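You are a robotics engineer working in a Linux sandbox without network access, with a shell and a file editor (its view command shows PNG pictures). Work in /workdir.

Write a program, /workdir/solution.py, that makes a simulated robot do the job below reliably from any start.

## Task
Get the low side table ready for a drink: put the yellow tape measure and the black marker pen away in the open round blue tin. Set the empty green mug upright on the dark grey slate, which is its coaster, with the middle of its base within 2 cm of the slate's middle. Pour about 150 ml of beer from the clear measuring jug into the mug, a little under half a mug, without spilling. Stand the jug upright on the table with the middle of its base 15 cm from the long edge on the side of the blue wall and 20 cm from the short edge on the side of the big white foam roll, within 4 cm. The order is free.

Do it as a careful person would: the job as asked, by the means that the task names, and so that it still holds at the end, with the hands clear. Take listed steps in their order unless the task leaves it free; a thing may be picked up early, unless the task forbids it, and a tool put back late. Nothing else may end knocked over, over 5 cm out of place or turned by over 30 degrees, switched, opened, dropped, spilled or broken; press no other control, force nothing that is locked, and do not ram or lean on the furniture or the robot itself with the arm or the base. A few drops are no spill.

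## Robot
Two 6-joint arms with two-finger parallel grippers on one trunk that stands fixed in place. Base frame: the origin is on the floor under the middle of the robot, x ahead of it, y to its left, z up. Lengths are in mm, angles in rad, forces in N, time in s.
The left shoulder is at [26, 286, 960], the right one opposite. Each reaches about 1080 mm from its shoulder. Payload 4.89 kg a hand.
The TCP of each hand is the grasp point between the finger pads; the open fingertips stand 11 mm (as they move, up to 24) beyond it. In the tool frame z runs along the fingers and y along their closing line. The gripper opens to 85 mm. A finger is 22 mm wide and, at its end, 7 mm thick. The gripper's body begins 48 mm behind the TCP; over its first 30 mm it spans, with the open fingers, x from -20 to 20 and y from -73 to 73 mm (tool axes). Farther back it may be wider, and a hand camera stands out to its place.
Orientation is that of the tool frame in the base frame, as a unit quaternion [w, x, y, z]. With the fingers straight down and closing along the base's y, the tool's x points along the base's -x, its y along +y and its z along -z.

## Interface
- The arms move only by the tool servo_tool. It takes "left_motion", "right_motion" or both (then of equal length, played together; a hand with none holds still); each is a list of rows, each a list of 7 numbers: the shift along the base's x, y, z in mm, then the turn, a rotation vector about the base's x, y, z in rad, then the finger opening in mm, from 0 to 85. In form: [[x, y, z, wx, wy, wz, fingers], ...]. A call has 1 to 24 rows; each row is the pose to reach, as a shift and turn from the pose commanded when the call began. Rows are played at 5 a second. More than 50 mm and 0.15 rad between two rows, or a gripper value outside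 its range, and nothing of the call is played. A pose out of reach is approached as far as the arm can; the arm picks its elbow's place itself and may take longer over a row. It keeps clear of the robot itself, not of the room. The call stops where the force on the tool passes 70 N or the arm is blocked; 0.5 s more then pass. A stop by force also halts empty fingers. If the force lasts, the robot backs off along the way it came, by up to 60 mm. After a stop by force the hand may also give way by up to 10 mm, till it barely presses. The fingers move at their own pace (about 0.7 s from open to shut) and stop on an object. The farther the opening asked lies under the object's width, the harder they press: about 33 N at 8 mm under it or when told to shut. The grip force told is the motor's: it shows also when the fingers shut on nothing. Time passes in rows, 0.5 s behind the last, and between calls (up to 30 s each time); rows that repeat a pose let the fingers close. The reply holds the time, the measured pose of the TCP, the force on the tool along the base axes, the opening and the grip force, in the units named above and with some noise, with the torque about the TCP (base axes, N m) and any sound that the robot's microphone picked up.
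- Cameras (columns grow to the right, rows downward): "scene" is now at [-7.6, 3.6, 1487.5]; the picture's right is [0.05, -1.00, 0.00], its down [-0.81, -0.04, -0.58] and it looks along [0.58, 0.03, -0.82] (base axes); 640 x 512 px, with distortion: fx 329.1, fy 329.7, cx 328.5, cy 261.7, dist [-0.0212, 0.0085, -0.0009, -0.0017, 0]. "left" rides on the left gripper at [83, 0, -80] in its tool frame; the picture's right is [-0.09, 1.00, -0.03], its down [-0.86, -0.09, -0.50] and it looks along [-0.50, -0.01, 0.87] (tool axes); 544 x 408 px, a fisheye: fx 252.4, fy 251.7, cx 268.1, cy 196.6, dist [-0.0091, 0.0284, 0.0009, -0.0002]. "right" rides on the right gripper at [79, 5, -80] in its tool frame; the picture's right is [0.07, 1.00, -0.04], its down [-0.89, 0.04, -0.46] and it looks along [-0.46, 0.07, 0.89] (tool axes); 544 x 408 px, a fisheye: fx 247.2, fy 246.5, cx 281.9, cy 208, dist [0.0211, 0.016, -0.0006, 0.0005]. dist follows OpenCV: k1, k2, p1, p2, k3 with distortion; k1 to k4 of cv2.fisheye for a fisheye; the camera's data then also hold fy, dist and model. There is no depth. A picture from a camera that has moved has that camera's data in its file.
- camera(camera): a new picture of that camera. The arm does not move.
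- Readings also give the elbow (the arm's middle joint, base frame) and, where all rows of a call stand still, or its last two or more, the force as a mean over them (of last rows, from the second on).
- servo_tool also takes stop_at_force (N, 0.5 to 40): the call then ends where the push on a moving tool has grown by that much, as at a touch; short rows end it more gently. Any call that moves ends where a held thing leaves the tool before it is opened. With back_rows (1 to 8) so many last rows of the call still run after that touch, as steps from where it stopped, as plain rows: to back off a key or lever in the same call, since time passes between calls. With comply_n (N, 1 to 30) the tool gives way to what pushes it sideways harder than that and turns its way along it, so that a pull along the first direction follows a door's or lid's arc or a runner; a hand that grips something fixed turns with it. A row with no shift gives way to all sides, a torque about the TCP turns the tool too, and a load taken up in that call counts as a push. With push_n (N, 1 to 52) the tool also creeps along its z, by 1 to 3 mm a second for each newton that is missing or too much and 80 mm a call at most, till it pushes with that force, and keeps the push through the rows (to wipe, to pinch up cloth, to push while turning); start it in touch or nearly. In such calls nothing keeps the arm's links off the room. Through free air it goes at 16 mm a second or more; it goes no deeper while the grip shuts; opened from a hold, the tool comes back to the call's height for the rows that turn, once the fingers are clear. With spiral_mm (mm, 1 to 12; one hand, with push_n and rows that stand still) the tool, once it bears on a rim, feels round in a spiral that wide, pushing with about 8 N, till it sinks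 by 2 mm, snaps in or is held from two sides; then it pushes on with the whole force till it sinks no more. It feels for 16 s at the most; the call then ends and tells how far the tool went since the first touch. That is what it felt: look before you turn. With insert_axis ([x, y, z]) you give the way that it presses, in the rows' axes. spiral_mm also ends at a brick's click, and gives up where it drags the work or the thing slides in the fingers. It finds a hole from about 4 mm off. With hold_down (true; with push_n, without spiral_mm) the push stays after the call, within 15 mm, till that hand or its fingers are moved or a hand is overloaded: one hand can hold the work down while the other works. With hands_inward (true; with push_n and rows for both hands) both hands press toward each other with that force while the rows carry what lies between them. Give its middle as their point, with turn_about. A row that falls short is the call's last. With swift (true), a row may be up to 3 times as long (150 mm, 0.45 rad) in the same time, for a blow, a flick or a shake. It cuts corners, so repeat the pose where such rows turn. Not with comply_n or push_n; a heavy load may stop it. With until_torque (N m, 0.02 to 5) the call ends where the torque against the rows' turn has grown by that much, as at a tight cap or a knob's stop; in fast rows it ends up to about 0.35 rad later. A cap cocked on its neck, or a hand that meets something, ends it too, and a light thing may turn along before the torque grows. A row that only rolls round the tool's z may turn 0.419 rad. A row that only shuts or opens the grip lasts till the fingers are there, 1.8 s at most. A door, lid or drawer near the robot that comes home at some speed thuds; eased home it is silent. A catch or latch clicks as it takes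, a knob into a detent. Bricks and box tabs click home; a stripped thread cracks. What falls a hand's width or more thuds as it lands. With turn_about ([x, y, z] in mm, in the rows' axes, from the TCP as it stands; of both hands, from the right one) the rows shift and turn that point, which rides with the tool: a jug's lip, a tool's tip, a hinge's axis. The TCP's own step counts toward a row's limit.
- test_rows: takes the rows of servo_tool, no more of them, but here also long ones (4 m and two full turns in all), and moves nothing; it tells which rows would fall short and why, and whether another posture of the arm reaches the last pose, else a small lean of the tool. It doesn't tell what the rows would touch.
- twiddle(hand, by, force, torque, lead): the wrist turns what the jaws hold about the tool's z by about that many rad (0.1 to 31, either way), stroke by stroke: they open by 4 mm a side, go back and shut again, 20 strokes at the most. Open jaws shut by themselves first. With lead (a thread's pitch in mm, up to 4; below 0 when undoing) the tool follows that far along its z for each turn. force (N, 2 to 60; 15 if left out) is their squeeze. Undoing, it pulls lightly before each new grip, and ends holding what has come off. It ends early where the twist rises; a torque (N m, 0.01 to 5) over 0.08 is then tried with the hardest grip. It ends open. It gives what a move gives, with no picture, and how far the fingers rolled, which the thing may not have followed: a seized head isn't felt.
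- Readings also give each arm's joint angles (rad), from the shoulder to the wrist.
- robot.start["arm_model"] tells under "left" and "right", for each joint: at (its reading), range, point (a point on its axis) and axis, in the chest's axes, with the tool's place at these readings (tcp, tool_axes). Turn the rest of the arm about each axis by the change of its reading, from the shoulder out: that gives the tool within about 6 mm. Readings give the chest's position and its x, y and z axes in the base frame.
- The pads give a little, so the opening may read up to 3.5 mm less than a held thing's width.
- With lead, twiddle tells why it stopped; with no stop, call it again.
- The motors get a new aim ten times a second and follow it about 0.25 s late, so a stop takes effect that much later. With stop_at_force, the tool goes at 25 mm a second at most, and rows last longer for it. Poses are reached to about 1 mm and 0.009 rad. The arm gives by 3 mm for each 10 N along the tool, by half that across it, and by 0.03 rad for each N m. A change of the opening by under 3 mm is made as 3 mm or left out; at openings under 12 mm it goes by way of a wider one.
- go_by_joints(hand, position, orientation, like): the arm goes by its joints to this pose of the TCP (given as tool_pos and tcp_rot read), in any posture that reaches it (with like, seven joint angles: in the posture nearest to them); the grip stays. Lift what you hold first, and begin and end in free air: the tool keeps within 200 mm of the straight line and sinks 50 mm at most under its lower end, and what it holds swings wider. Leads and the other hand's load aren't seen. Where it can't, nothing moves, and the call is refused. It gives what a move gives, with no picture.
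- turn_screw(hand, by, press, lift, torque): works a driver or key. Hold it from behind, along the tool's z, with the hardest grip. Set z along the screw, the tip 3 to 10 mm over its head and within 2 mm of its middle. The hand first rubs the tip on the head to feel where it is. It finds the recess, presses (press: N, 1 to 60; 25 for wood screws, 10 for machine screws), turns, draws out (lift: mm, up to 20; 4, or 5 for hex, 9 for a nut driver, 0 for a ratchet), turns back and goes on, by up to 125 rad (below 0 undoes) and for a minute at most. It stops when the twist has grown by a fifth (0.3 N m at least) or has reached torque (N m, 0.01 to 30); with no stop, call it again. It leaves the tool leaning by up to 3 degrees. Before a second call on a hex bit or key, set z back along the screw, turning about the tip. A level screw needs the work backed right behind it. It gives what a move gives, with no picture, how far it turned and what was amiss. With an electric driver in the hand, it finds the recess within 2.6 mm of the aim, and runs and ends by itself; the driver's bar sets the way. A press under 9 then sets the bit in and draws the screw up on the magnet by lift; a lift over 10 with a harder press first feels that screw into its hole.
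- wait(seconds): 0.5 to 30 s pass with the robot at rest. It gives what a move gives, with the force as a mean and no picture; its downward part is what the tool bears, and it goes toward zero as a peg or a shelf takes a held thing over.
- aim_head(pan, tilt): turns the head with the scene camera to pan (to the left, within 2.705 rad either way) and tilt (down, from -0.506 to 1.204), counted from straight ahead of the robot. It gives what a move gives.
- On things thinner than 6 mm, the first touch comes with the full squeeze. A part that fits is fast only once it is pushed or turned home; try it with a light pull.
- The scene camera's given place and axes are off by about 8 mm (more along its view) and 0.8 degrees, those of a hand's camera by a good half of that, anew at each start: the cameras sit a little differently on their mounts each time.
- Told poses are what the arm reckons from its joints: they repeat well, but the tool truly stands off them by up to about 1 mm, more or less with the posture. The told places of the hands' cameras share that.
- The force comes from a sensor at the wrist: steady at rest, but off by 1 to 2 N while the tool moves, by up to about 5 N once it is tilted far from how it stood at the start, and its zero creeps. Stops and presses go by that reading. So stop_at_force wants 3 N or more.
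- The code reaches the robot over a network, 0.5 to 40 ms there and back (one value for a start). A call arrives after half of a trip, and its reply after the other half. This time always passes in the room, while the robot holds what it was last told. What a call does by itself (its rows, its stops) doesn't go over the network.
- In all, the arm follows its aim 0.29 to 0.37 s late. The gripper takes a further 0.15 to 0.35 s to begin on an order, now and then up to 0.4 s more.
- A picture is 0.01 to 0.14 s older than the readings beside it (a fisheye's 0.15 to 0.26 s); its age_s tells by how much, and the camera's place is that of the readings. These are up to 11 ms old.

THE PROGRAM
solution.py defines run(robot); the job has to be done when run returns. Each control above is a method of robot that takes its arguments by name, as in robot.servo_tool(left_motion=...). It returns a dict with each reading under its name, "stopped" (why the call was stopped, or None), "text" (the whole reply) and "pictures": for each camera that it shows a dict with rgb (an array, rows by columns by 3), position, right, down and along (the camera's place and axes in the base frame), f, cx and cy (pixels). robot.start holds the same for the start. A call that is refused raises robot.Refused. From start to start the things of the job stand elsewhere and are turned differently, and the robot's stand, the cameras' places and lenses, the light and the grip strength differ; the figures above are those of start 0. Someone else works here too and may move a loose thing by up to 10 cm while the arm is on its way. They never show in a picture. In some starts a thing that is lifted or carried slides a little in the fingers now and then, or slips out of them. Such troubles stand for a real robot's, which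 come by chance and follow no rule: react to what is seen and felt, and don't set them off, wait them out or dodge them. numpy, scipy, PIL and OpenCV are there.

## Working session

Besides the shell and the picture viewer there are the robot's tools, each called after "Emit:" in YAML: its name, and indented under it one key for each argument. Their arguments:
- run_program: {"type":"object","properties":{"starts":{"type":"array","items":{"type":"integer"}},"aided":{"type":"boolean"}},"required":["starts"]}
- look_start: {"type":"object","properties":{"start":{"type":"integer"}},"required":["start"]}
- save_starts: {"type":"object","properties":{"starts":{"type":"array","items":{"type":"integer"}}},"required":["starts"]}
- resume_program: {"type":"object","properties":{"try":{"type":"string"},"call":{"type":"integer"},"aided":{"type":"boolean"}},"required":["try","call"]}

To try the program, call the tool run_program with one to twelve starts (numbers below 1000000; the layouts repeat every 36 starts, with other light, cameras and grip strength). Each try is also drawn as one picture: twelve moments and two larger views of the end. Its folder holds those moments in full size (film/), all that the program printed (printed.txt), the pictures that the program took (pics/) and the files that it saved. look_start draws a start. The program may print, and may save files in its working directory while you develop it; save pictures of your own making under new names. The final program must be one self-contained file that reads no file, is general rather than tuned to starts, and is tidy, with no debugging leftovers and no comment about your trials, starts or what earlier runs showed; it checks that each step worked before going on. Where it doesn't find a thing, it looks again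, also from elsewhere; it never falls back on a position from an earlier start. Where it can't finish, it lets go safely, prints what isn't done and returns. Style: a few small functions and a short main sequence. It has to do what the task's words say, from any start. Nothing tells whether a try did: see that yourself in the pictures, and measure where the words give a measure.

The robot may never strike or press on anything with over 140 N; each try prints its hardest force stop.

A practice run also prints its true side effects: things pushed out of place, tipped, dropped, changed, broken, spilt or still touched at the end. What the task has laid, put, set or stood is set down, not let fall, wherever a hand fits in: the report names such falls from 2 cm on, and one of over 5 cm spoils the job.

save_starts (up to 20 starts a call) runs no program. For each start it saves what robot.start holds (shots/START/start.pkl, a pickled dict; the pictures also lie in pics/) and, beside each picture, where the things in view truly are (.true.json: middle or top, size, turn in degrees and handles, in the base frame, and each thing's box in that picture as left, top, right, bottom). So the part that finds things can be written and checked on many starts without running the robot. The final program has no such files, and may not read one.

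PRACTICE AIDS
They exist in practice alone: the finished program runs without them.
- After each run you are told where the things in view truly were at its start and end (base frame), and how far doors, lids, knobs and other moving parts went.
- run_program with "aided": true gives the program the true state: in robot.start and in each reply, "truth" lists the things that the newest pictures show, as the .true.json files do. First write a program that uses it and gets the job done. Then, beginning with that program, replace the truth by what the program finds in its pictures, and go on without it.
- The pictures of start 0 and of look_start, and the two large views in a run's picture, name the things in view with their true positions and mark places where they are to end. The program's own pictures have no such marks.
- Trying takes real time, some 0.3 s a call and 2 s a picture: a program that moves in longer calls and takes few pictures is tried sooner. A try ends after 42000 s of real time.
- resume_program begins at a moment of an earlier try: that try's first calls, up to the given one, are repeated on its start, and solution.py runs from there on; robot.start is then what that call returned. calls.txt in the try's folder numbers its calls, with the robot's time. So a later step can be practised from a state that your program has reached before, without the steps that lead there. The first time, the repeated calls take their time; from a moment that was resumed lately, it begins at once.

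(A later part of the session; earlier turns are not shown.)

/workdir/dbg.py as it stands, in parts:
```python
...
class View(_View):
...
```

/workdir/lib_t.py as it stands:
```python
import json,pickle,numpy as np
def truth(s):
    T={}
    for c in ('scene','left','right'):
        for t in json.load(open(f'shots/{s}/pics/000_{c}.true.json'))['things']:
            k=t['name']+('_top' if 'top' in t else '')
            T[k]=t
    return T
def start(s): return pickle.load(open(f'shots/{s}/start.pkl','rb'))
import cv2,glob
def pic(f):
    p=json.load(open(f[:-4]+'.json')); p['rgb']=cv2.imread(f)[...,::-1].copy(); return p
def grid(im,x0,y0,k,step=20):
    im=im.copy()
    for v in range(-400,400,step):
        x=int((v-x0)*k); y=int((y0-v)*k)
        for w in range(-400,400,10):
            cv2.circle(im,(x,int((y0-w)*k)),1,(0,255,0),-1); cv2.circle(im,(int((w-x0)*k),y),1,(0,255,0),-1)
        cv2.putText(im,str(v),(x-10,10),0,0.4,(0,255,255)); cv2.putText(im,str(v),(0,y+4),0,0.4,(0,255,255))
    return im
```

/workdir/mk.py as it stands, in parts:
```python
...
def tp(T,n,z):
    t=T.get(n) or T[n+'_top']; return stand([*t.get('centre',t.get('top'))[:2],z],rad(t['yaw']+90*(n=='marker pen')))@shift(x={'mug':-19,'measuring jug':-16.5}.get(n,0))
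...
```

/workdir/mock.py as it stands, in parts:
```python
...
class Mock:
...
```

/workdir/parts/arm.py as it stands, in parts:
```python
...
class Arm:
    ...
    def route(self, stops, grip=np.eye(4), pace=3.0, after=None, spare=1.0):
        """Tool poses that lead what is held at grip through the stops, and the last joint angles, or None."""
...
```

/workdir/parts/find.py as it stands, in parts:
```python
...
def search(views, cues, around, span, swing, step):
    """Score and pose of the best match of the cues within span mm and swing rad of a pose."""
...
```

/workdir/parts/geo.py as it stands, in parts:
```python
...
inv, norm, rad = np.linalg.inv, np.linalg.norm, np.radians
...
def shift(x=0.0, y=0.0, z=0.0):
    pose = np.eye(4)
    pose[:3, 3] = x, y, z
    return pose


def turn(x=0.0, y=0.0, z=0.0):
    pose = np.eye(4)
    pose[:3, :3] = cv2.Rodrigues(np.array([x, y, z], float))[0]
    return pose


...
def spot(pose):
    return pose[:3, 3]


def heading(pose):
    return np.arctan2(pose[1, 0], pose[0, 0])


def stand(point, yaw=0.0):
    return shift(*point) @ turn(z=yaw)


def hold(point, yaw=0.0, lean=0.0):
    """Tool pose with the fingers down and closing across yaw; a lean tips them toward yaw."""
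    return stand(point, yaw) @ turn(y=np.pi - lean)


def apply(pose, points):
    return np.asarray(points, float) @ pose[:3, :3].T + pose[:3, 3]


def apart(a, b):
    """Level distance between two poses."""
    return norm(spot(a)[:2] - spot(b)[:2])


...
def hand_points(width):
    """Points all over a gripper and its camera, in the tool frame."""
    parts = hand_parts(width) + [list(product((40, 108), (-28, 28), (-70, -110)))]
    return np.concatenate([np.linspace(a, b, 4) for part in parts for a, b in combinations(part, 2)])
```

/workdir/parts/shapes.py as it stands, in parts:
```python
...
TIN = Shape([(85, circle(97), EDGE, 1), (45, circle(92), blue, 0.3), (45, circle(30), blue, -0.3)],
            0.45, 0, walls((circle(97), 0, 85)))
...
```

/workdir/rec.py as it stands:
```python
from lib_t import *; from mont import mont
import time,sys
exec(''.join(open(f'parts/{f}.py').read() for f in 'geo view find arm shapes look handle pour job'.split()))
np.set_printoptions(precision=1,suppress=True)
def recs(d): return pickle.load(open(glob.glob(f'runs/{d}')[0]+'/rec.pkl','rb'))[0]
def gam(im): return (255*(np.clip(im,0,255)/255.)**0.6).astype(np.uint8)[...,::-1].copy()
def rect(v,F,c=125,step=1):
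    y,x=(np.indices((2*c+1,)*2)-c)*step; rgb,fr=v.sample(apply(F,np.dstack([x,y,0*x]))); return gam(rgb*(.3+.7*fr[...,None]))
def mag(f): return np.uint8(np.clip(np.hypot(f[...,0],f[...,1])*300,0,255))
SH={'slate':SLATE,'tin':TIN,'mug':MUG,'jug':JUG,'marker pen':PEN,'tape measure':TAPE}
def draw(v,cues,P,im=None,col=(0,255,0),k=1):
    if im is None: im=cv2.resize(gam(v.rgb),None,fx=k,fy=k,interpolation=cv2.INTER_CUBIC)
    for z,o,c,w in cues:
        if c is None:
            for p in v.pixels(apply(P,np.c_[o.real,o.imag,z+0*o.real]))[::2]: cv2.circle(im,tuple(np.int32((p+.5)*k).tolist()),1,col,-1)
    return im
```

View /workdir/m.png

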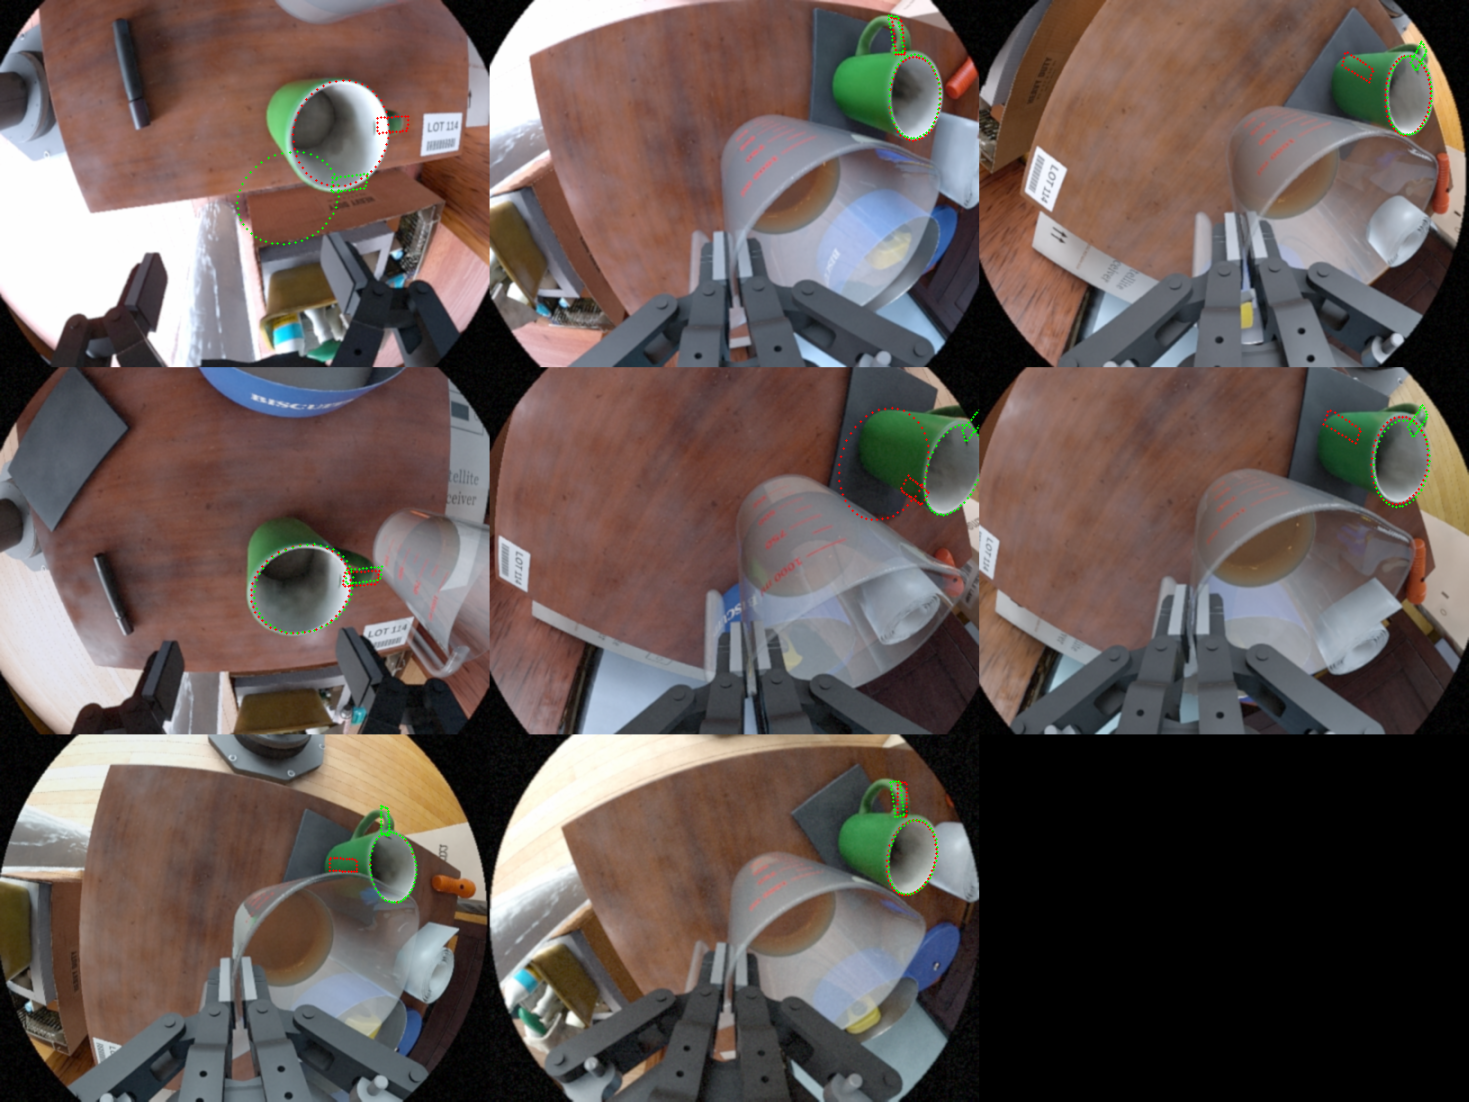

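```bash
cd /workdir && cat > t.py <<'E'
from rec import *
rng=np.random.default_rng(0); D={}
for n in (12,33,8,18,34,22):
    R=recs(f'014_start{n}')
    for i,r in enumerate(R):
        if r[0]=='confirm' and apart(r[5],r[3])<10:
            v=View(*r[2][0]); S=SH[r[1]]; pre=R[i-1][0]=='study'; c=[c for c in S.cues if c[2] is None][:1]; c=[(*c[0][:3],1)]
            f=lambda P: search([v],c,P,4,min(S.swing,.1),2)[0]
            a,P=search([v],c,r[3],110,S.swing,2)
            D.setdefault(r[1]+'*'*pre,[]).append((f(r[3]),f(r[3])/a,max(f(r[3]@turn(z=t)@shift(rng.uniform(20,90))@turn(z=-t)) for t in np.arange(0,6.2,.3))/a))
        if r[0]=='locate':
            V=[View(*a) for a in r[2]]; S=SH[r[1]]
            s,P=search(V,S.cues,r[6],2,0,1)
            o=max(search(V,S.cues,r[6]@shift(x,y),70,S.swing,3)[0] for x,y in ((130,0),(-130,0),(0,130),(0,-130))) if i<14 else 0
            e=inv(r[5])@r[6]
            D.setdefault('L'+r[1],[]).append((s,o,norm(spot(e)[:2]),abs(spot(e)[1]),abs(np.degrees((heading(e)+S.swing)%(2*S.swing+1e-9)-S.swing))))
np.set_printoptions(precision=2)
for k,d in sorted(D.items()): print(k,len(d),'min',np.min(d,0),'med',np.median(d,0),'max',np.max(d,0))
E
python3 t.py &
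cat > t4.py <<'E'
import sys; sys.argv=sys.argv[:1]
from mk import *
T=truth(33); z=T['low side table_top']['top'][2]; m=Mock(33,M); tin=tp(T,'biscuit tin',z)
tree=KDTree(apply(tin,TIN.walls)); a=m.a['right']; H=hand_points(50)
for lean in (-.3,-.5,-.7):
    g=hold([0,0,67+6*abs(lean)],0,lean)
    for sl in (0,.28,):
      out=[]
      for x in (0,22):
       for y in (22,30):
        o=[]
        for i in (6,6.5,7,7.5,8):
            G=stand(spot(tin),i*np.pi/6)@shift(x,y,3.5+40*sl)@turn(y=sl)
            if a.route([G@g]): d=tree.query(apply(G@g,H))[0]; o.append((round(d.min()),i))
        if o: out.append((x,y,o))
      print(lean,sl,out)
E
python3 t4.py; wait
```

```text
-0.3 0 [(22, 22, [(10, 6)]), (22, 30, [(6, 6)])]
-0.3 0.28 [(0, 22, [(10, 6), (10, 7), (10, 7.5)]), (0, 30, [(7, 6), (7, 7), (7, 7.5)]), (22, 22, [(5, 6), (5, 7), (5, 7.5), (5, 8)]), (22, 30, [(4, 6), (4, 7), (4, 7.5), (4, 8)])]
-0.5 0 [(0, 22, [(15, 6), (15, 7)]), (0, 30, [(9, 6)]), (22, 22, [(8, 6), (8, 7), (8, 7.5)]), (22, 30, [(6, 6), (6, 7), (6, 7.5)])]
-0.5 0.28 [(0, 22, [(8, 6), (8, 7), (8, 7.5), (8, 8)]), (0, 30, [(6, 6), (6, 7), (6, 7.5)]), (22, 22, [(4, 6), (4, 7), (4, 7.5), (4, 8)]), (22, 30, [(4, 6), (4, 7), (4, 7.5), (4, 8)])]
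-0.7 0 [(0, 22, [(10, 6), (10, 7), (10, 7.5)]), (0, 30, [(8, 6), (8, 7)]), (22, 22, [(7, 6), (7, 7), (7, 7.5), (7, 8)]), (22, 30, [(4, 6), (4, 7), (4, 7.5)])]
-0.7 0.28 [(0, 22, [(7, 6), (7, 7), (7, 7.5)]), (0, 30, [(6, 6), (6, 7), (6, 7.5)]), (22, 22, [(4, 6), (4, 7), (4, 7.5), (4, 8)]), (22, 30, [(5, 6), (5, 7), (5, 7.5), (5, 8)])]
Ljug 32 min [0.61 0.   0.34 0.2  0.23] med [0.83 0.   1.41 1.13 1.8 ] max [0.93 0.33 3.68 3.12 7.63]
Lmarker pen 24 min [0.95 0.   0.39 0.22 2.35] med [1.12 0.   1.53 0.67 2.82] max [1.27 0.74 4.69 2.84 4.83]
Lmug 41 min [1.02 0.   0.45 0.28 0.13] med [1.24 0.   2.62 2.05 2.25] max [  1.29   0.49   4.09   3.7  167.5 ]
Lslate 41 min [0.91 0.   0.44 0.02 0.09] med [1.01 0.   1.63 0.78 0.28] max [1.16 0.54 3.89 1.52 0.68]
Ltape measure 24 min [1.13 0.   1.42 0.24 0.17] med [1.34 0.   4.64 2.21 0.49] max [1.42 0.44 7.45 4.79 3.82]
Ltin 42 min [0.76 0.   0.46 0.12 0.  ] med [0.8  0.   2.26 1.17 0.  ] max [0.88 0.24 3.85 2.24 0.  ]
jug 20 min [0.38 0.99 0.23] med [0.52 1.   0.35] max [0.57 1.   0.47]
marker pen 6 min [0.56 0.97 0.6 ] med [0.6  1.   0.67] max [0.64 1.   0.7 ]
mug 7 min [0.71 0.99 0.22] med [0.74 1.   0.38] max [0.75 1.   0.62]
mug* 15 min [0.32 0.71 0.31] med [0.51 0.99 0.47] max [0.71 1.   0.75]
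slate 6 min [0.37 0.99 0.37] med [0.48 1.   0.59] max [0.57 1.   0.76]
tape measure 6 min [0.61 0.98 0.29] med [0.69 1.   0.54] max [0.75 1.   0.7 ]
tin 12 min [0.39 1.   0.28] med [0.54 1.   0.45] max [0.6  1.   0.78]
```

```bash
cd /workdir && ls && cat build.sh ed.py && cat parts/geo.py parts/view.py parts/find.py
```

```text
T.json
a.txt
arm.py
b.txt
base.py
build.sh
data.py
dbg.py
dry.py
e1.py
e2.py
e3.py
e4.py
e5.py
e6.py
ed.py
ex.py
lib_t.py
m.png
mk.py
mkall.sh
mock.py
model3.py
mont.py
parts
pics
pv.py
rec.py
runs
shots
solution.py
start0
t.py
t2.py
t3.py
t4.py
wet.py
#!/bin/bash
cd /workdir; cat parts/{geo,view,find,arm,shapes,look,handle,pour,job}.py "$@" > solution.py
python3 - <<'P'
import dis,builtins,types
src=open('solution.py').read(); c=compile(src,'s','exec'); M={}; exec(c,M)
def walk(c):
    for i in dis.get_instructions(c):
        if i.opname=='LOAD_GLOBAL' and i.argval not in M and not hasattr(builtins,i.argval): print('UNDEFINED',i.argval,c.co_name)
    for k in c.co_consts:
        if isinstance(k,types.CodeType): walk(k)
walk(c)
P
def rep(f,a,b):
    p=f'/workdir/parts/{f}.py'; s=open(p).read(); assert s.count(a)==1,(f,a,s.count(a)); open(p,'w').write(s.replace(a,b))
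def fun(f,name,new):
    import re
    p=f'/workdir/parts/{f}.py'; s=open(p).read(); m=re.search(r'^( *)def %s\(.*?(?=\n\n+ {0,%d}\S|\n*\Z)'%(name,len(re.search(r'^( *)def %s\('%name,s,re.M)[1])),s,re.M|re.S)
    open(p,'w').write(s[:m.start()]+new.strip('\n')+s[m.end():] if new else s[:m.start()].rstrip('\n')+s[m.end():])
"""Readies the side table for a drink: mug onto its coaster, pen and tape into the tin, beer poured, jug stood aside.

Poses are 4 x 4 matrices in the base frame, lengths are in mm, and flat outlines are arrays of x + iy.
"""
from collections import namedtuple
from itertools import combinations, product

import cv2
import numpy as np
from scipy.optimize import brentq, least_squares
from scipy.spatial import KDTree
from scipy.spatial.transform import Rotation

inv, norm, rad = np.linalg.inv, np.linalg.norm, np.radians

SERVING = 150
JUG_PLACE = 150, 200
GAPS = 20, 12, 6
STREAM_DEPTH = 6


class Trouble(Exception):
    """A step did not work."""


# ---------------------------------------------------------------- geometry

def shift(x=0.0, y=0.0, z=0.0):
    pose = np.eye(4)
    pose[:3, 3] = x, y, z
    return pose


def turn(x=0.0, y=0.0, z=0.0):
    pose = np.eye(4)
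    pose[:3, :3] = cv2.Rodrigues(np.array([x, y, z], float))[0]
    return pose


def rotvec(pose):
    return Rotation.from_matrix(pose[:3, :3]).as_rotvec()


def spot(pose):
    return pose[:3, 3]


def heading(pose):
    return np.arctan2(pose[1, 0], pose[0, 0])


def stand(point, yaw=0.0):
    return shift(*point) @ turn(z=yaw)


def hold(point, yaw=0.0, lean=0.0):
    """Tool pose with the fingers down and closing across yaw; a lean tips them toward yaw."""
    return stand(point, yaw) @ turn(y=np.pi - lean)


def apply(pose, points):
    return np.asarray(points, float) @ pose[:3, :3].T + pose[:3, 3]


def apart(a, b):
    """Level distance between two poses."""
    return norm(spot(a)[:2] - spot(b)[:2])


def raised(pose, ground, height):
    """The pose, lifted to at least that height over the ground."""
    return shift(z=max(0, spot(ground)[2] + height - spot(pose)[2])) @ pose


def line(a, b, pace=1.0, long_way=False):
    """Eased poses from a to b, turning about the vertical the short or the long way round."""
    quat = Rotation.from_matrix((b @ inv(a))[:3, :3]).as_quat()
    twist = np.angle(complex(quat[3], quat[2]) ** 2)
    swing = rotvec(turn(z=-twist) @ b @ inv(a))
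    twist -= long_way * np.copysign(2 * np.pi, twist)
    way = spot(b) - spot(a)
    count = int(max(norm(way) / 30, (abs(twist) + norm(swing)) / 0.088) / pace) + 1
    parts = (1 - np.cos(np.pi * np.arange(1, count + 1) / count)) / 2
    return [stand(spot(a) + t * way, t * twist) @ turn(*t * swing) @ shift(*-spot(a)) @ a for t in parts]


def circle(radius):
    return radius * np.exp(2j * np.pi * np.arange(96) / 96)


def box(length, width):
    corners = np.array([1, -1, -1, 1, 1]) * length / 2 + np.array([1j, 1j, -1j, -1j, 1j]) * width / 2
    return np.concatenate([np.linspace(a, b, int(abs(b - a) / 2) + 1, endpoint=False) for a, b in zip(corners, corners[1:])])


def walls(*parts):
    """Points on upright walls, each given as outline, bottom and top."""
    return np.array([(p.real, p.imag, z) for outline, bottom, top in parts for p in outline[::2] for z in range(top, bottom - 1, -8)])


def hand_parts(width):
    """Corners of the convex parts of a gripper, in the tool frame."""
    inner, tip = width / 2, 24.5 - 13 * (width / 85) ** 3
    pad = [(12, inner - 1, tip), (12, inner + 9, tip), (12, inner - 1, tip - 38), (14, inner + 17, tip - 38)]
    link = [(20, inner - 2, tip - 38), (16, inner + 30, tip - 42), (16, 68 + width / 14, -63), (20, 4, -68), (20, 60, -78)]
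    body = [(20, 30, -48), (38, 40, -78)]
    mirrored = [[(i * x, j * y, z) for x, y, z in part for i in (-1, 1)] for part in (pad, link) for j in (-1, 1)]
    return mirrored + [[(i * x, j * y, z) for x, y, z in body for i in (-1, 1) for j in (-1, 1)]]


def hand_points(width):
    """Points all over a gripper and its camera, in the tool frame."""
    parts = hand_parts(width) + [list(product((40, 108), (-28, 28), (-70, -110)))]
    return np.concatenate([np.linspace(a, b, 4) for part in parts for a, b in combinations(part, 2)])

# ---------------------------------------------------------------- pictures

class View:
    """A fisheye picture, with the camera's pose and the pixels that the own hand leaves free."""

    def __init__(self, picture, tool, width, mount=np.eye(4)):
        self.rgb = cv2.GaussianBlur(np.asarray(picture["rgb"], np.float32), (0, 0), 0.7)
        self.pose = shift(*picture["position"])
        self.pose[:3, :3] = np.array([picture["right"], picture["down"], picture["along"]]).T
        self.pose = self.pose @ mount
        self.lens = np.array([[picture["f"], 0, picture["cx"]], [0, picture["fy"], picture["cy"]], [0, 0, 1]])
        self.dist = np.array(picture["dist"], float)
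        rows, columns = np.indices(self.rgb.shape[:2])
        self.free = np.float32(np.hypot(columns - picture["cx"], rows - picture["cy"]) < 0.475 * rows.shape[1])
        for part in hand_parts(width):
            cv2.fillConvexPoly(self.free, cv2.convexHull(np.int32(self.pixels(apply(tool, part)))), 0)
        self.free = cv2.erode(self.free, np.ones((7, 7)))

    def pixels(self, points):
        local = apply(inv(self.pose), points)
        across = np.hypot(local[..., 0], local[..., 1]) + 1e-9
        angle = np.arctan2(across, local[..., 2])
        scale = angle * np.polyval([*self.dist[::-1], 1], angle ** 2) / across
        return local[..., :2] * scale[..., None] * self.lens.diagonal()[:2] + self.lens[:2, 2]

    def rays(self, pixels):
        """Unit rays in the camera's own axes."""
        flat = cv2.fisheye.undistortPoints(np.array(pixels, float).reshape(-1, 1, 2), self.lens, self.dist)[:, 0]
        rays = np.c_[flat, np.ones(len(flat))]
        return rays / norm(rays, axis=1)[:, None]

    def sample(self, points):
        """Colours at a two-dimensional array of points, and how far each is in view."""
        pixels = np.float32(self.pixels(points))
        return tuple(cv2.remap(image, pixels, None, cv2.INTER_LINEAR) for image in (self.rgb, self.free))


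def calibrate(views):
    """The correction of a camera's mount that makes the rays to matching features meet."""
    sift, contrast = cv2.SIFT_create(contrastThreshold=0.02), cv2.createCLAHE(3.0, (4, 4))
    features = [sift.detectAndCompute(contrast.apply(np.uint8(16 * np.sqrt(0.99 * view.rgb.mean(2)))), np.uint8(view.free))
                for view in views]
    pairs = []
    for (a, (keys_a, marks_a)), (b, (keys_b, marks_b)) in combinations(zip(views, features), 2):
        matches = [best for best, second in cv2.BFMatcher().knnMatch(marks_a, marks_b, k=2) if best.distance < 0.75 * second.distance]
        if matches:
            pairs.append((a.pose, a.rays([keys_a[m.queryIdx].pt for m in matches]),
                          b.pose, b.rays([keys_b[m.trainIdx].pt for m in matches])))

    def mount(x):
        return shift(*4 * x[:3]) @ turn(*0.008 * x[3:])

    def misses(x):
        result = [0.3 * x]
        for a, rays_a, b, rays_b in pairs:
            a, b = a @ mount(x), b @ mount(x)
            rays_a, rays_b, base = rays_a @ a[:3, :3].T, rays_b @ b[:3, :3].T, spot(b) - spot(a)
            across_a, across_b = np.cross(base, rays_a), np.cross(base, rays_b)
            result.append(250 * (across_a * rays_b).sum(1) / np.hypot(norm(across_a, axis=1), norm(across_b, axis=1)))
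        return np.concatenate(result)

    x = np.zeros(6)
    for pixels in (3, 1, 0.4):
        x = least_squares(misses, x, loss="cauchy", f_scale=pixels).x
    return mount(x)



def plan_view(views, frame, cells, step, colour):
    """A colour's share, or else the edges' doubled directions, on a plane, averaged over the views."""
    y, x = (np.indices((2 * cells + 1,) * 2) - cells) * step
    points, total, seen = apply(frame, np.dstack([x, y, 0 * x])), 0j, 0.1 * len(views)
    for view in views:
        rgb, free = view.sample(points)
        free = cv2.erode(free, np.ones((5, 5)))
        if colour:
            field = np.clip(colour(*cv2.split(rgb + 4)), 0, 1)
        else:
            dy, dx = np.gradient(cv2.GaussianBlur(np.sqrt(rgb), (0, 0), 0.8), axis=(0, 1))
            field = ((dy - 1j * dx) ** 2).sum(2) / ((dx * dx + dy * dy).sum(2) + 0.025 * step)
        total, seen = total + free * field, seen + free
    return cv2.GaussianBlur(np.float32(np.dstack([total.real / seen, total.imag / seen])), (0, 0), 1.0)


def search(views, cues, around, span, swing, step):
    """Score and pose of the best match of the cues within span mm and swing rad of a pose."""
    radius = int(max(np.abs(points).max() for _, points, _, _ in cues) / step) + 2
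    cells, turns = int(span / step), int(swing * radius / 2)
    yaws, scores = np.linspace(-swing, swing, 2 * turns + 1), 0
    for height, points, colour, weight in cues:
        field = plan_view(views, around @ shift(z=height), cells + radius, step, colour)
        layers = []
        for turned in np.outer(np.exp(1j * yaws), points):
            along = np.roll(turned, 1) - np.roll(turned, -1)
            template = np.zeros((2 * radius + 1,) * 2, np.complex64)
            np.add.at(template, tuple(np.int32(np.round([turned.imag / step, turned.real / step])) + radius),
                      weight / len(points) * (1 if colour else along / along.conj()))
            layers.append(cv2.matchTemplate(field, np.dstack([template.real, template.imag]), cv2.TM_CCORR))
        scores = scores + np.array(layers)
    i, y, x = np.unravel_index(scores.argmax(), scores.shape)
    return scores.max(), around @ stand([(x - cells) * step, (y - cells) * step, 0], yaws[i])


def best(matches):
    return max(matches, key=lambda match: match[0])


def refine(views, cues, pose, nudges, step, swing):
    """Like a short search, but also off the plane: follows the nudges as long as the match gets clearly better."""
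    def nearby(around):
        return search(views, cues, around, 3 * step, swing, step)

    score, pose = nearby(pose)
    for _ in range(12):
        better, nudged = best(nearby(pose @ way) for nudge in nudges for way in (nudge, inv(nudge)))
        if better < score + 0.004:
            break
        score, pose = better, nudged
    return score, pose
```

```bash
cd /workdir && cat parts/arm.py parts/shapes.py
```

```text
# ---------------------------------------------------------------- arms

WRIST, WRIST_REACH = shift(z=-242), 926


class Chain:
    """The joints of one arm."""

    def __init__(self, start, hand):
        model, axes, chest = start["arm_model"][hand], np.array(start["chest axes"]), start["chest position"]
        self.used = np.ptp(model["range"], axis=1) > 0
        self.zero, self.range = np.array(model["at"])[self.used], np.array(model["range"])[self.used]
        self.points = np.array(model["point"])[self.used] @ axes + chest
        self.axes = np.array(model["axis"])[self.used] @ axes
        self.tool = shift(*np.array(model["tcp"]) @ axes + chest)
        self.tool[:3, :3] = (np.array(model["tool_axes"]) @ axes).T

    def forward(self, angles):
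        pose, points, axes = np.eye(4), [], []
        for point, axis, angle in zip(self.points, self.axes, angles - self.zero):
            points.append(apply(pose, point))
            axes.append(pose[:3, :3] @ axis)
            pose = pose @ shift(*point) @ turn(*axis * angle) @ shift(*-point)
        return pose @ self.tool, np.array(points), np.array(axes)

    def solve(self, goal, angles):
        """Joint angles near the given ones that reach goal and the joints' places, or None."""
        for _ in range(12):
            tool, points, axes = self.forward(angles)
            error = np.r_[(spot(goal) - spot(tool)) / 300, rotvec(goal @ inv(tool))]
            if norm(error) < 0.004:
                return angles, points
            jacobian = np.r_[np.cross(axes, spot(tool) - points).T / 300, axes.T]
            angles = angles + jacobian.T @ np.linalg.solve(jacobian @ jacobian.T + 1e-3 * np.eye(6), error)
        return None


class Arm:
    """One arm with its gripper and its camera."""

    def __init__(self, robot, hand):
        self.robot, self.hand, self.side = robot, hand, 1 if hand == "left" else -1
        self.chain = Chain(robot.start, hand)
        self.base, self.rest = shift(*self.chain.points[0]), hold([320, 400 * self.side, 960], -0.5 * self.side)
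        self.opening, self.mount = 85, np.eye(4)
        self.table = self.load = self.grip = None
        self.read(robot.start)

    def read(self, reply):
        self.pose = shift(*reply[self.hand + "_tool_pos"])
        self.pose[:3, :3] = Rotation.from_quat(np.roll(reply[self.hand + "_tcp_rot"], -1)).as_matrix()
        self.width = reply[self.hand + "_gripper_width"]
        self.angles = np.array(reply[self.hand + "_joint angles"])[self.chain.used]
        return reply

    def allows(self, angles, joints, spare):
        """Whether a posture keeps from the joints' limits and the furniture around the table, with 0 to 1 to spare."""
        to_limits = np.minimum(angles - self.chain.range[:, 0], self.chain.range[:, 1] - angles)
        if to_limits.min() < 0.02 + 0.05 * spare or to_limits[2] < 0.28 * spare or abs(np.sin(angles[4])) < 0.2 + 0.15 * spare:
            return False
        if self.table is None:
            return True
        x, y, z = apply(inv(self.table), joints[3:]).T
        return np.min([np.max([520 + y, z - 525, -365 - x], 0), np.maximum(480 - y, -200 - x), 325 - x]) > 35 * spare

    def follow(self, poses, angles, spare):
        for pose in poses:
            solved = self.chain.solve(pose, angles)
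            if solved is None or not self.allows(*solved, spare if pose is poses[-1] else 0.6 * spare):
                return None
            angles = solved[0]
        return angles

    def route(self, stops, grip=np.eye(4), pace=3.0, after=None, spare=1.0):
        """Tool poses that lead what is held at grip through the stops, and the last joint angles, or None."""
        poses, angles = ([after[0][-1]], after[1]) if after else ([self.pose], self.angles)
        if any(norm(spot(stop @ grip @ WRIST) - spot(self.base)) > WRIST_REACH for stop in stops):
            return None
        for stop in stops:
            for long_way in (False, True):
                leg = [pose @ grip for pose in line(poses[-1] @ inv(grip), stop, pace, long_way)]
                reached = self.follow(leg, angles, spare)
                if reached is not None:
                    break
            else:
                return None
            poses, angles = poses + leg, reached
        return poses[1:], angles

    def play(self, poses, **options):
        """Plays tool poses; returns why they were stopped, which is trouble unless an option asks for it."""
        stopped = None
        while len(poses) and not stopped:
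            rows = [[*spot(pose) - spot(self.pose), *rotvec(pose @ inv(self.pose)), self.opening] for pose in poses[:24]]
            motion = {self.hand + "_motion": np.array(rows).tolist()}
            poses, stopped = poses[24:], self.read(self.robot.servo_tool(**motion, **options))["stopped"]
        if self.load and self.width < self.load.shape.width / 4:
            lost, self.load = self.load, None
            raise Trouble("the %s has left the fingers" % lost.name)
        if stopped and not options:
            raise Trouble(stopped)
        return stopped

    def move(self, *stops, pace=1.0, **options):
        route = self.route(stops, pace=pace, spare=0.3)
        if route is None:
            raise Trouble("the %s arm cannot get there" % self.hand)
        return self.play(route[0], **options)

    def overhead(self, pose):
        """Stops that take the empty hand over everything on the table to a pose."""
        return [pose] if self.table is None else [raised(self.pose, self.table, 215), raised(pose, self.table, 215), pose]

    def travel(self, pose):
        self.opening = 85
        self.move(*self.overhead(pose))
        return self

    def fingers(self, opening):
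        self.opening = opening
        self.play([self.pose] * 4)

    def shoot(self):
        self.read(self.robot.wait(seconds=0.5))
        return self.robot.camera(camera=self.hand)["pictures"][self.hand], self.pose, self.width

    def look(self):
        return View(*self.shoot(), self.mount)


# ---------------------------------------------------------------- the things

def wood(r, g, b):
    return np.minimum(2.5 * np.log(r / g), 3 - g / 50)


def dark(r, g, b):
    return 2 - np.log(r) / 2.7


def grey(r, g, b):
    return np.minimum(1.2 - 2.5 * np.log(np.maximum(r, b) / g), 3 - g / 50)


def yellow(r, g, b):
    return np.minimum(3 * np.log(np.minimum(r, g) / b) - 1.3, 3 - 10 * np.abs(np.log(r / g) - 0.15))


def green(r, g, b):
    return 5 * np.log(g / np.maximum(r, b)) - 0.5


def blue(r, g, b):
    return 3 * np.log(b / np.maximum(r, g)) - 0.6


def middle_grips(height):
    return [hold([0, 0, height + 6 * abs(lean)], yaw, lean) for lean in (0, -0.3, 0.3, -0.5, -0.7) for yaw in (0, np.pi)]


def rim_grips(radius, height, slope, places, ways=(90, -90)):
    return [turn(z=rad(place)) @ shift(radius, 0, height) @ turn(y=slope) @ hold([0, 0, 0], rad(way), lean)
            for lean in (0, -0.25, 0.25, -0.5, 0.5) for place in places for way in ways]


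def bore(height):
    """The jug's inner radius."""
    return 47.3 + 0.075 * height


# A cue is a height, an outline, the colour along it (or EDGE) and a weight. A match has to score at least `least`,
# and turns beyond `swing` repeat the shape. `width` is what the fingers hold, `opening` how far they open for it.
Shape = namedtuple("Shape", "cues least swing walls grips width opening", defaults=((), 0, 0))
EDGE = None
TABLE_TOP, SLATE_TOP, TIN_FLOOR = (562, 730), (170, 120, 9), 3.5
JUG_RIM = -circle(59.3 + 12.5 * np.exp(-(np.angle(circle(1)) / 0.3) ** 2))
JUG_LIP = shift(-71, 0, 145)

SLATE = Shape([(9, box(170, 120), EDGE, 1), (9, box(150, 100), grey, 0.5)],
              0.55, np.pi / 2, walls((box(170, 120), 0, 0)))
TIN = Shape([(85, circle(97), EDGE, 1), (45, circle(92), blue, 0.3), (45, circle(30), blue, -0.3)],
            0.45, 0, walls((circle(97), 0, 85)))
PEN = Shape([(8, box(120, 16), EDGE, 1), (8, box(110, 8), grey, 0.6), (8, box(134, 26), grey, -0.4),
             (8, box(110, 8), dark, 0.6), (8, box(140, 34), dark, -0.6)],
            0.8, np.pi / 2, walls((box(120, 16), 0, 16)), middle_grips(25.5), 15, 40)
TAPE = Shape([(10, box(50, 30), yellow, 0.4), (38, box(70, 32), yellow, 0.4), (64, box(44, 30), yellow, 0.4), (55, box(78, 38), EDGE, 0.5)],
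             0.8, np.pi / 2, walls((box(80, 38), 0, 74)), middle_grips(67), 38, 53)
TAPE_FLAT = Shape([(8, box(58, 54), yellow, 0.6), (30, box(58, 54), yellow, 0.6), (30, box(78, 74), EDGE, 0.5)],
                  0.8, np.pi / 2, walls((box(80, 74), 0, 38)), middle_grips(22), 74, 85)
MUG = Shape([(95, circle(37.5), EDGE, 1), (35, circle(32), green, 0.3), (76, box(18, 6) + 54, green, 0.4),
             (76, box(18, 50) + 56, green, -0.4), (76, box(34, 13) + 57, EDGE, 0.4)],
            0.7, np.pi, walls((circle(39), 0, 95), (box(38, 12) + 58, 15, 85)),
            rim_grips(37, 88, 0, (180, 135, -135, 90, -90, 45, -45)), 5, 34)
JUG = Shape([(145, JUG_RIM, EDGE, 1), (138, box(34, 21) + 78, EDGE, 0.2), (1, circle(49), EDGE, 0.3)],
            0.5, np.pi, walls((circle(52), 0, 56), (circle(57), 60, 120), (JUG_RIM, 125, 145), (box(40, 20) + 82, 30, 140)),
            rim_grips(58, 138, 0.075, (-32, 32, -65, 65, -100, 100, -130, 130)), 4, 36)
POURING_GRIPS = rim_grips(58, 138, 0.075, [-32], [90])


class Thing:
    """A thing of the job, with one shape for each face that it may rest on."""

    def __init__(self, name, *shapes):
        self.name, self.shapes, self.shape, self.pose = name, shapes, shapes[0], None


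class Room:
    """The arms, and all that they have found out."""

    def __init__(self, robot):
        self.arms = self.left, self.right = Arm(robot, "left"), Arm(robot, "right")
        self.things = self.slate, self.tin, self.mug, self.jug, self.pen, self.tape = (
            Thing("slate", SLATE), Thing("tin", TIN), Thing("mug", MUG), Thing("jug", JUG),
            Thing("marker pen", PEN), Thing("tape measure", TAPE, TAPE_FLAT))
        self.table = self.clutter = self.beer_to_keep = None
        self.surveys = 0
```

```bash
cd /workdir && cat parts/look.py parts/handle.py
```

```text
# ---------------------------------------------------------------- looking

def make_way(room, working=None):
    for arm in room.arms:
        if arm is not working and apart(arm.pose, arm.rest) > 10:
            arm.travel(arm.rest)


def find_table(views):
    cues = [(0, box(*TABLE_TOP), EDGE, 1)]
    score, table = best(search(views, cues, shift(750, 0, height), 300, 0.3, 6) for height in range(360, 540, 20))
    for step in (3, 1.5):
        score, table = refine(views, cues, table, [shift(z=step)], step, 0.01 * step)
    if score < 0.3:
        raise Trouble("the table is not to be seen")
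    return table


def find_clutter(views, room):
    """Points on the other things: where no view shows bare wood."""
    y, x = (np.argwhere(plan_view(views, room.table @ shift(z=30), 44, 8, wood)[..., 0] < 0.08).T - 44) * 8
    feet = np.c_[x, y, 0 * x][(np.abs(x) < TABLE_TOP[0] / 2 - 30) & (np.abs(y) < TABLE_TOP[1] / 2 - 30)]
    feet = apply(room.table, feet)
    for thing in room.things:
        if thing.pose is not None:
            feet = feet[norm(feet - spot(thing.pose), axis=1) > norm(thing.shape.walls[:, :2], axis=1).max() + 25]
    return np.concatenate([feet + [0, 0, z] for z in range(0, 90, 12)])


def grounded(room, thing, pose):
    """The pose at the height of what bears the thing there."""
    height = 0
    if thing.shape.grips and room.tin.pose is not None and apart(pose, room.tin.pose) < 90:
        height = TIN_FLOOR
    elif thing.shape.grips and room.slate.pose is not None and (np.abs(spot(inv(room.slate.pose) @ pose)) < np.divide(SLATE_TOP, 2))[:2].all():
        height = SLATE_TOP[2]
    return stand([*spot(pose)[:2], spot(room.table)[2] + height], heading(pose))


def locate(views, room, thing, around, span):
    """Sets the thing's pose to the best match within span, or to None."""
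    matches = []
    for shape in thing.shapes:
        _, pose = search(views, shape.cues, around, span, shape.swing, 3)
        matches.append((*search(views, shape.cues, grounded(room, thing, pose), 8, shape.swing, 1), shape))
    score, pose, thing.shape = best(matches)
    thing.pose = pose if score > thing.shape.least else None
    return score


def survey(room):
    """Both hands look over the table from several sides, each time from other places."""
    views, aside = [], shift(*np.array([-40, -90, 30]) * np.sin(2 * room.surveys))
    room.surveys += 1
    for arm in room.arms:
        make_way(room, arm)
        shots, side = [], arm.side
        for pose in (hold([520, 200 * side, 880], -0.3 * side), hold([620, 180 * side, 760], 1.1 * side, -0.5),
                     hold([780, 100 * side, 850]), hold([700, -40 * side, 780], -1.2 * side, -0.1)):
            if arm.route(arm.overhead(aside @ pose)):
                shots.append(arm.travel(aside @ pose).shoot())
        arm.mount = calibrate([View(*shot) for shot in shots])
        views += [View(*shot, arm.mount) for shot in shots]
    room.table = room.left.table = room.right.table = find_table(views)
    for thing in room.things:
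        locate(views, room, thing, room.table, 370)
    room.clutter = find_clutter(views, room)


def lookouts(room, thing):
    """An arm, and three poses side by side from which it sees a thing from above."""
    arms = sorted(room.arms, key=lambda arm: apart(arm.base, thing.pose) + 0.4 * apart(arm.pose, thing.pose))
    top = spot(thing.pose) + [0, 0, max(thing.shape.walls[:, 2].max(), 30)]
    for lean, arm, yaw in product((0, 0.25, 0.5, 0.7), arms, (0, 0.5, -0.5, 1.1, -1.1)):
        stops = [hold(top, yaw, lean) @ shift(-35, y * arm.side, -220) for y in (120, 0, -120)]
        if arm.route(arm.overhead(stops[0]) + stops):
            return arm, stops
    raise Trouble("no hand can look at the %s" % thing.name)


def close_views(room, thing):
    arm, stops = lookouts(room, thing)
    make_way(room, arm)
    return [arm.travel(stop).look() for stop in stops]


def inspect(room, *things):
    """Finds things from close by; one that is not near its last place is sought all over the table."""
    for thing in things:
        for seek in (thing.pose is None, True):
            if seek:
                survey(room)
            if thing.pose is not None:
                locate(close_views(room, thing), room, thing, thing.pose, 130)
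            if thing.pose is not None:
                break
    for thing in things:
        if thing.pose is None:
            raise Trouble("the %s is not to be seen" % thing.name)


def confirm(view, thing):
    """Makes sure that a thing is still where it was found."""
    here, _ = search([view], thing.shape.cues, thing.pose, 4, min(thing.shape.swing, 0.1), 2)
    anywhere, _ = search([view], thing.shape.cues, thing.pose, 120, thing.shape.swing, 2)
    if here < max(0.85 * anywhere, 0.4 * thing.shape.least):
        raise Trouble("the %s has been moved" % thing.name)


# ---------------------------------------------------------------- handling

def obstacles(room, moved):
    others = [apply(thing.pose, thing.shape.walls) for thing in room.things if thing is not moved and thing.pose is not None]
    return KDTree(np.concatenate(others + [room.clutter]))


def is_clear(tree, poses, points, gap):
    return all(np.isinf(tree.query(apply(pose, points), distance_upper_bound=gap)[0]).all() for pose in poses)


def plan_carry(room, arm, thing, grip, held, goals, beyond, gap, spare=1.0):
    """The first goal that suits a thing held at the end of a route, and the lowest clear way to it, or None."""
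    tree, start, middle = obstacles(room, thing), held[0][-1] @ inv(grip), free_places(room, thing)[0]
    points = np.r_[apply(inv(grip), thing.shape.walls), hand_points(thing.shape.width + 12)]
    for goal in goals:
        ends = [goal @ pose @ grip for pose in (np.eye(4), *beyond)]
        if not is_clear(tree, ends, points, gap * spare) or not arm.route(ends, after=held, spare=spare):
            continue
        for height, corner in product((32, 115, 175), (None, start, goal, middle)):
            first, last = raised(start, room.table, height), raised(goal, room.table, height)
            turning = [] if corner is None else [shift(*spot(raised(corner, room.table, height)) - spot(end)) @ end for end in (first, last)]
            lift = arm.route([first], grip, 0.4, held, spare)
            way = lift and arm.route(turning + [last], grip, 0.6, lift, spare)
            if way and is_clear(tree, way[0], points, 16 * spare) and arm.route(ends, after=way, spare=spare):
                return goal, lift[0], way[0]
    return None


def plan_grip(room, thing, goals, arms, grips, beyond=()):
    """The arm and the grip with the most room that can take a thing to one of the goals, or None."""
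    tree, hand = obstacles(room, thing), hand_points(thing.shape.opening)
    for gap, arm, grip in product(GAPS + (0,), arms, grips):
        held = is_clear(tree, [thing.pose @ grip], hand, gap) and arm.route(arm.overhead(thing.pose @ grip))
        if held and plan_carry(room, arm, thing, grip, held, goals, beyond, max(gap, GAPS[-1])):
            return arm, grip
    return None


def pick(room, thing, arm, grip):
    pose = thing.pose @ grip
    make_way(room, arm)
    confirm(arm.travel(raised(shift(z=70) @ pose, room.table, 130)).look(), thing)
    arm.fingers(thing.shape.opening)
    arm.move(pose, pace=0.4, stop_at_force=6)
    if norm(spot(arm.pose) - spot(pose)) > 7:
        raise Trouble("the fingers met something over the %s" % thing.name)
    arm.fingers(0)
    if not thing.shape.width / 3 < arm.width < thing.shape.width + 8:
        arm.fingers(thing.shape.opening)
        raise Trouble("the fingers missed the %s" % thing.name)
    arm.load, arm.grip = thing, inv(thing.pose) @ arm.pose


def carry(room, arm, goals, beyond=()):
    for gap in GAPS:
        plan = plan_carry(room, arm, arm.load, arm.grip, ([arm.pose], arm.angles), goals, beyond, gap, 0.85)
        if plan:
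            goal, lift, way = plan
            arm.play(lift)
            arm.play(way)
            return goal
    raise Trouble("there is no way to carry the %s" % arm.load.name)


def set_down(room, arm, goal):
    thing = arm.load
    borne = arm.move(shift(z=-12) @ goal @ arm.grip, pace=0.3, stop_at_force=4)
    if not borne or spot(arm.pose @ inv(arm.grip))[2] > spot(goal)[2] + 25:
        raise Trouble("the %s did not come down at its place" % thing.name)
    thing.pose, arm.load = grounded(room, thing, goal), None
    arm.fingers(min(thing.shape.width + 14, 85))
    arm.move(shift(z=45) @ arm.pose, pace=0.4)
    arm.move(raised(arm.pose, room.table, 215))


def transfer(room, thing, goals, support=None):
    """Picks a thing up and sets it down at the first of the goals that suits; returns False if no hand can."""
    arms = sorted(room.arms, key=lambda arm: max(apart(arm.base, thing.pose), apart(arm.base, goals[0])))
    plan = plan_grip(room, thing, goals, arms, thing.shape.grips)
    if plan is None:
        return False
    arm, grip = plan
    pick(room, thing, arm, grip)
    goal = carry(room, arm, goals)
    if support:
        confirm(arm.look(), support)
    set_down(room, arm, goal)
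    return True


def move_nearer(room, thing):
    if not transfer(room, thing, [place for place in free_places(room, thing) if apart(place, thing.pose) > 40]):
        raise Trouble("no hand can take the %s" % thing.name)


def turns(place, yaw, most=6):
    """Upright poses at a place, turned more and more from yaw."""
    return [stand(spot(place), yaw + i * np.pi / 6) for i in sorted(range(-most, most + 1), key=abs)]


def free_places(room, thing):
    places = [room.table @ shift(x, y) for y in (-200, -120, -270, 0, 120) for x in (-60, -150, 30)]
    return [pose for place in places for pose in turns(place, heading(thing.pose))]


def let_go(room):
    """Sets down whatever is still held, and lifts the hands."""
    for arm in room.arms:
        if arm.load:
            set_down(room, arm, carry(room, arm, [arm.load.pose] + free_places(room, arm.load)))
        if room.table is not None:
            arm.move(raised(arm.pose, room.table, 215), pace=0.5)
```

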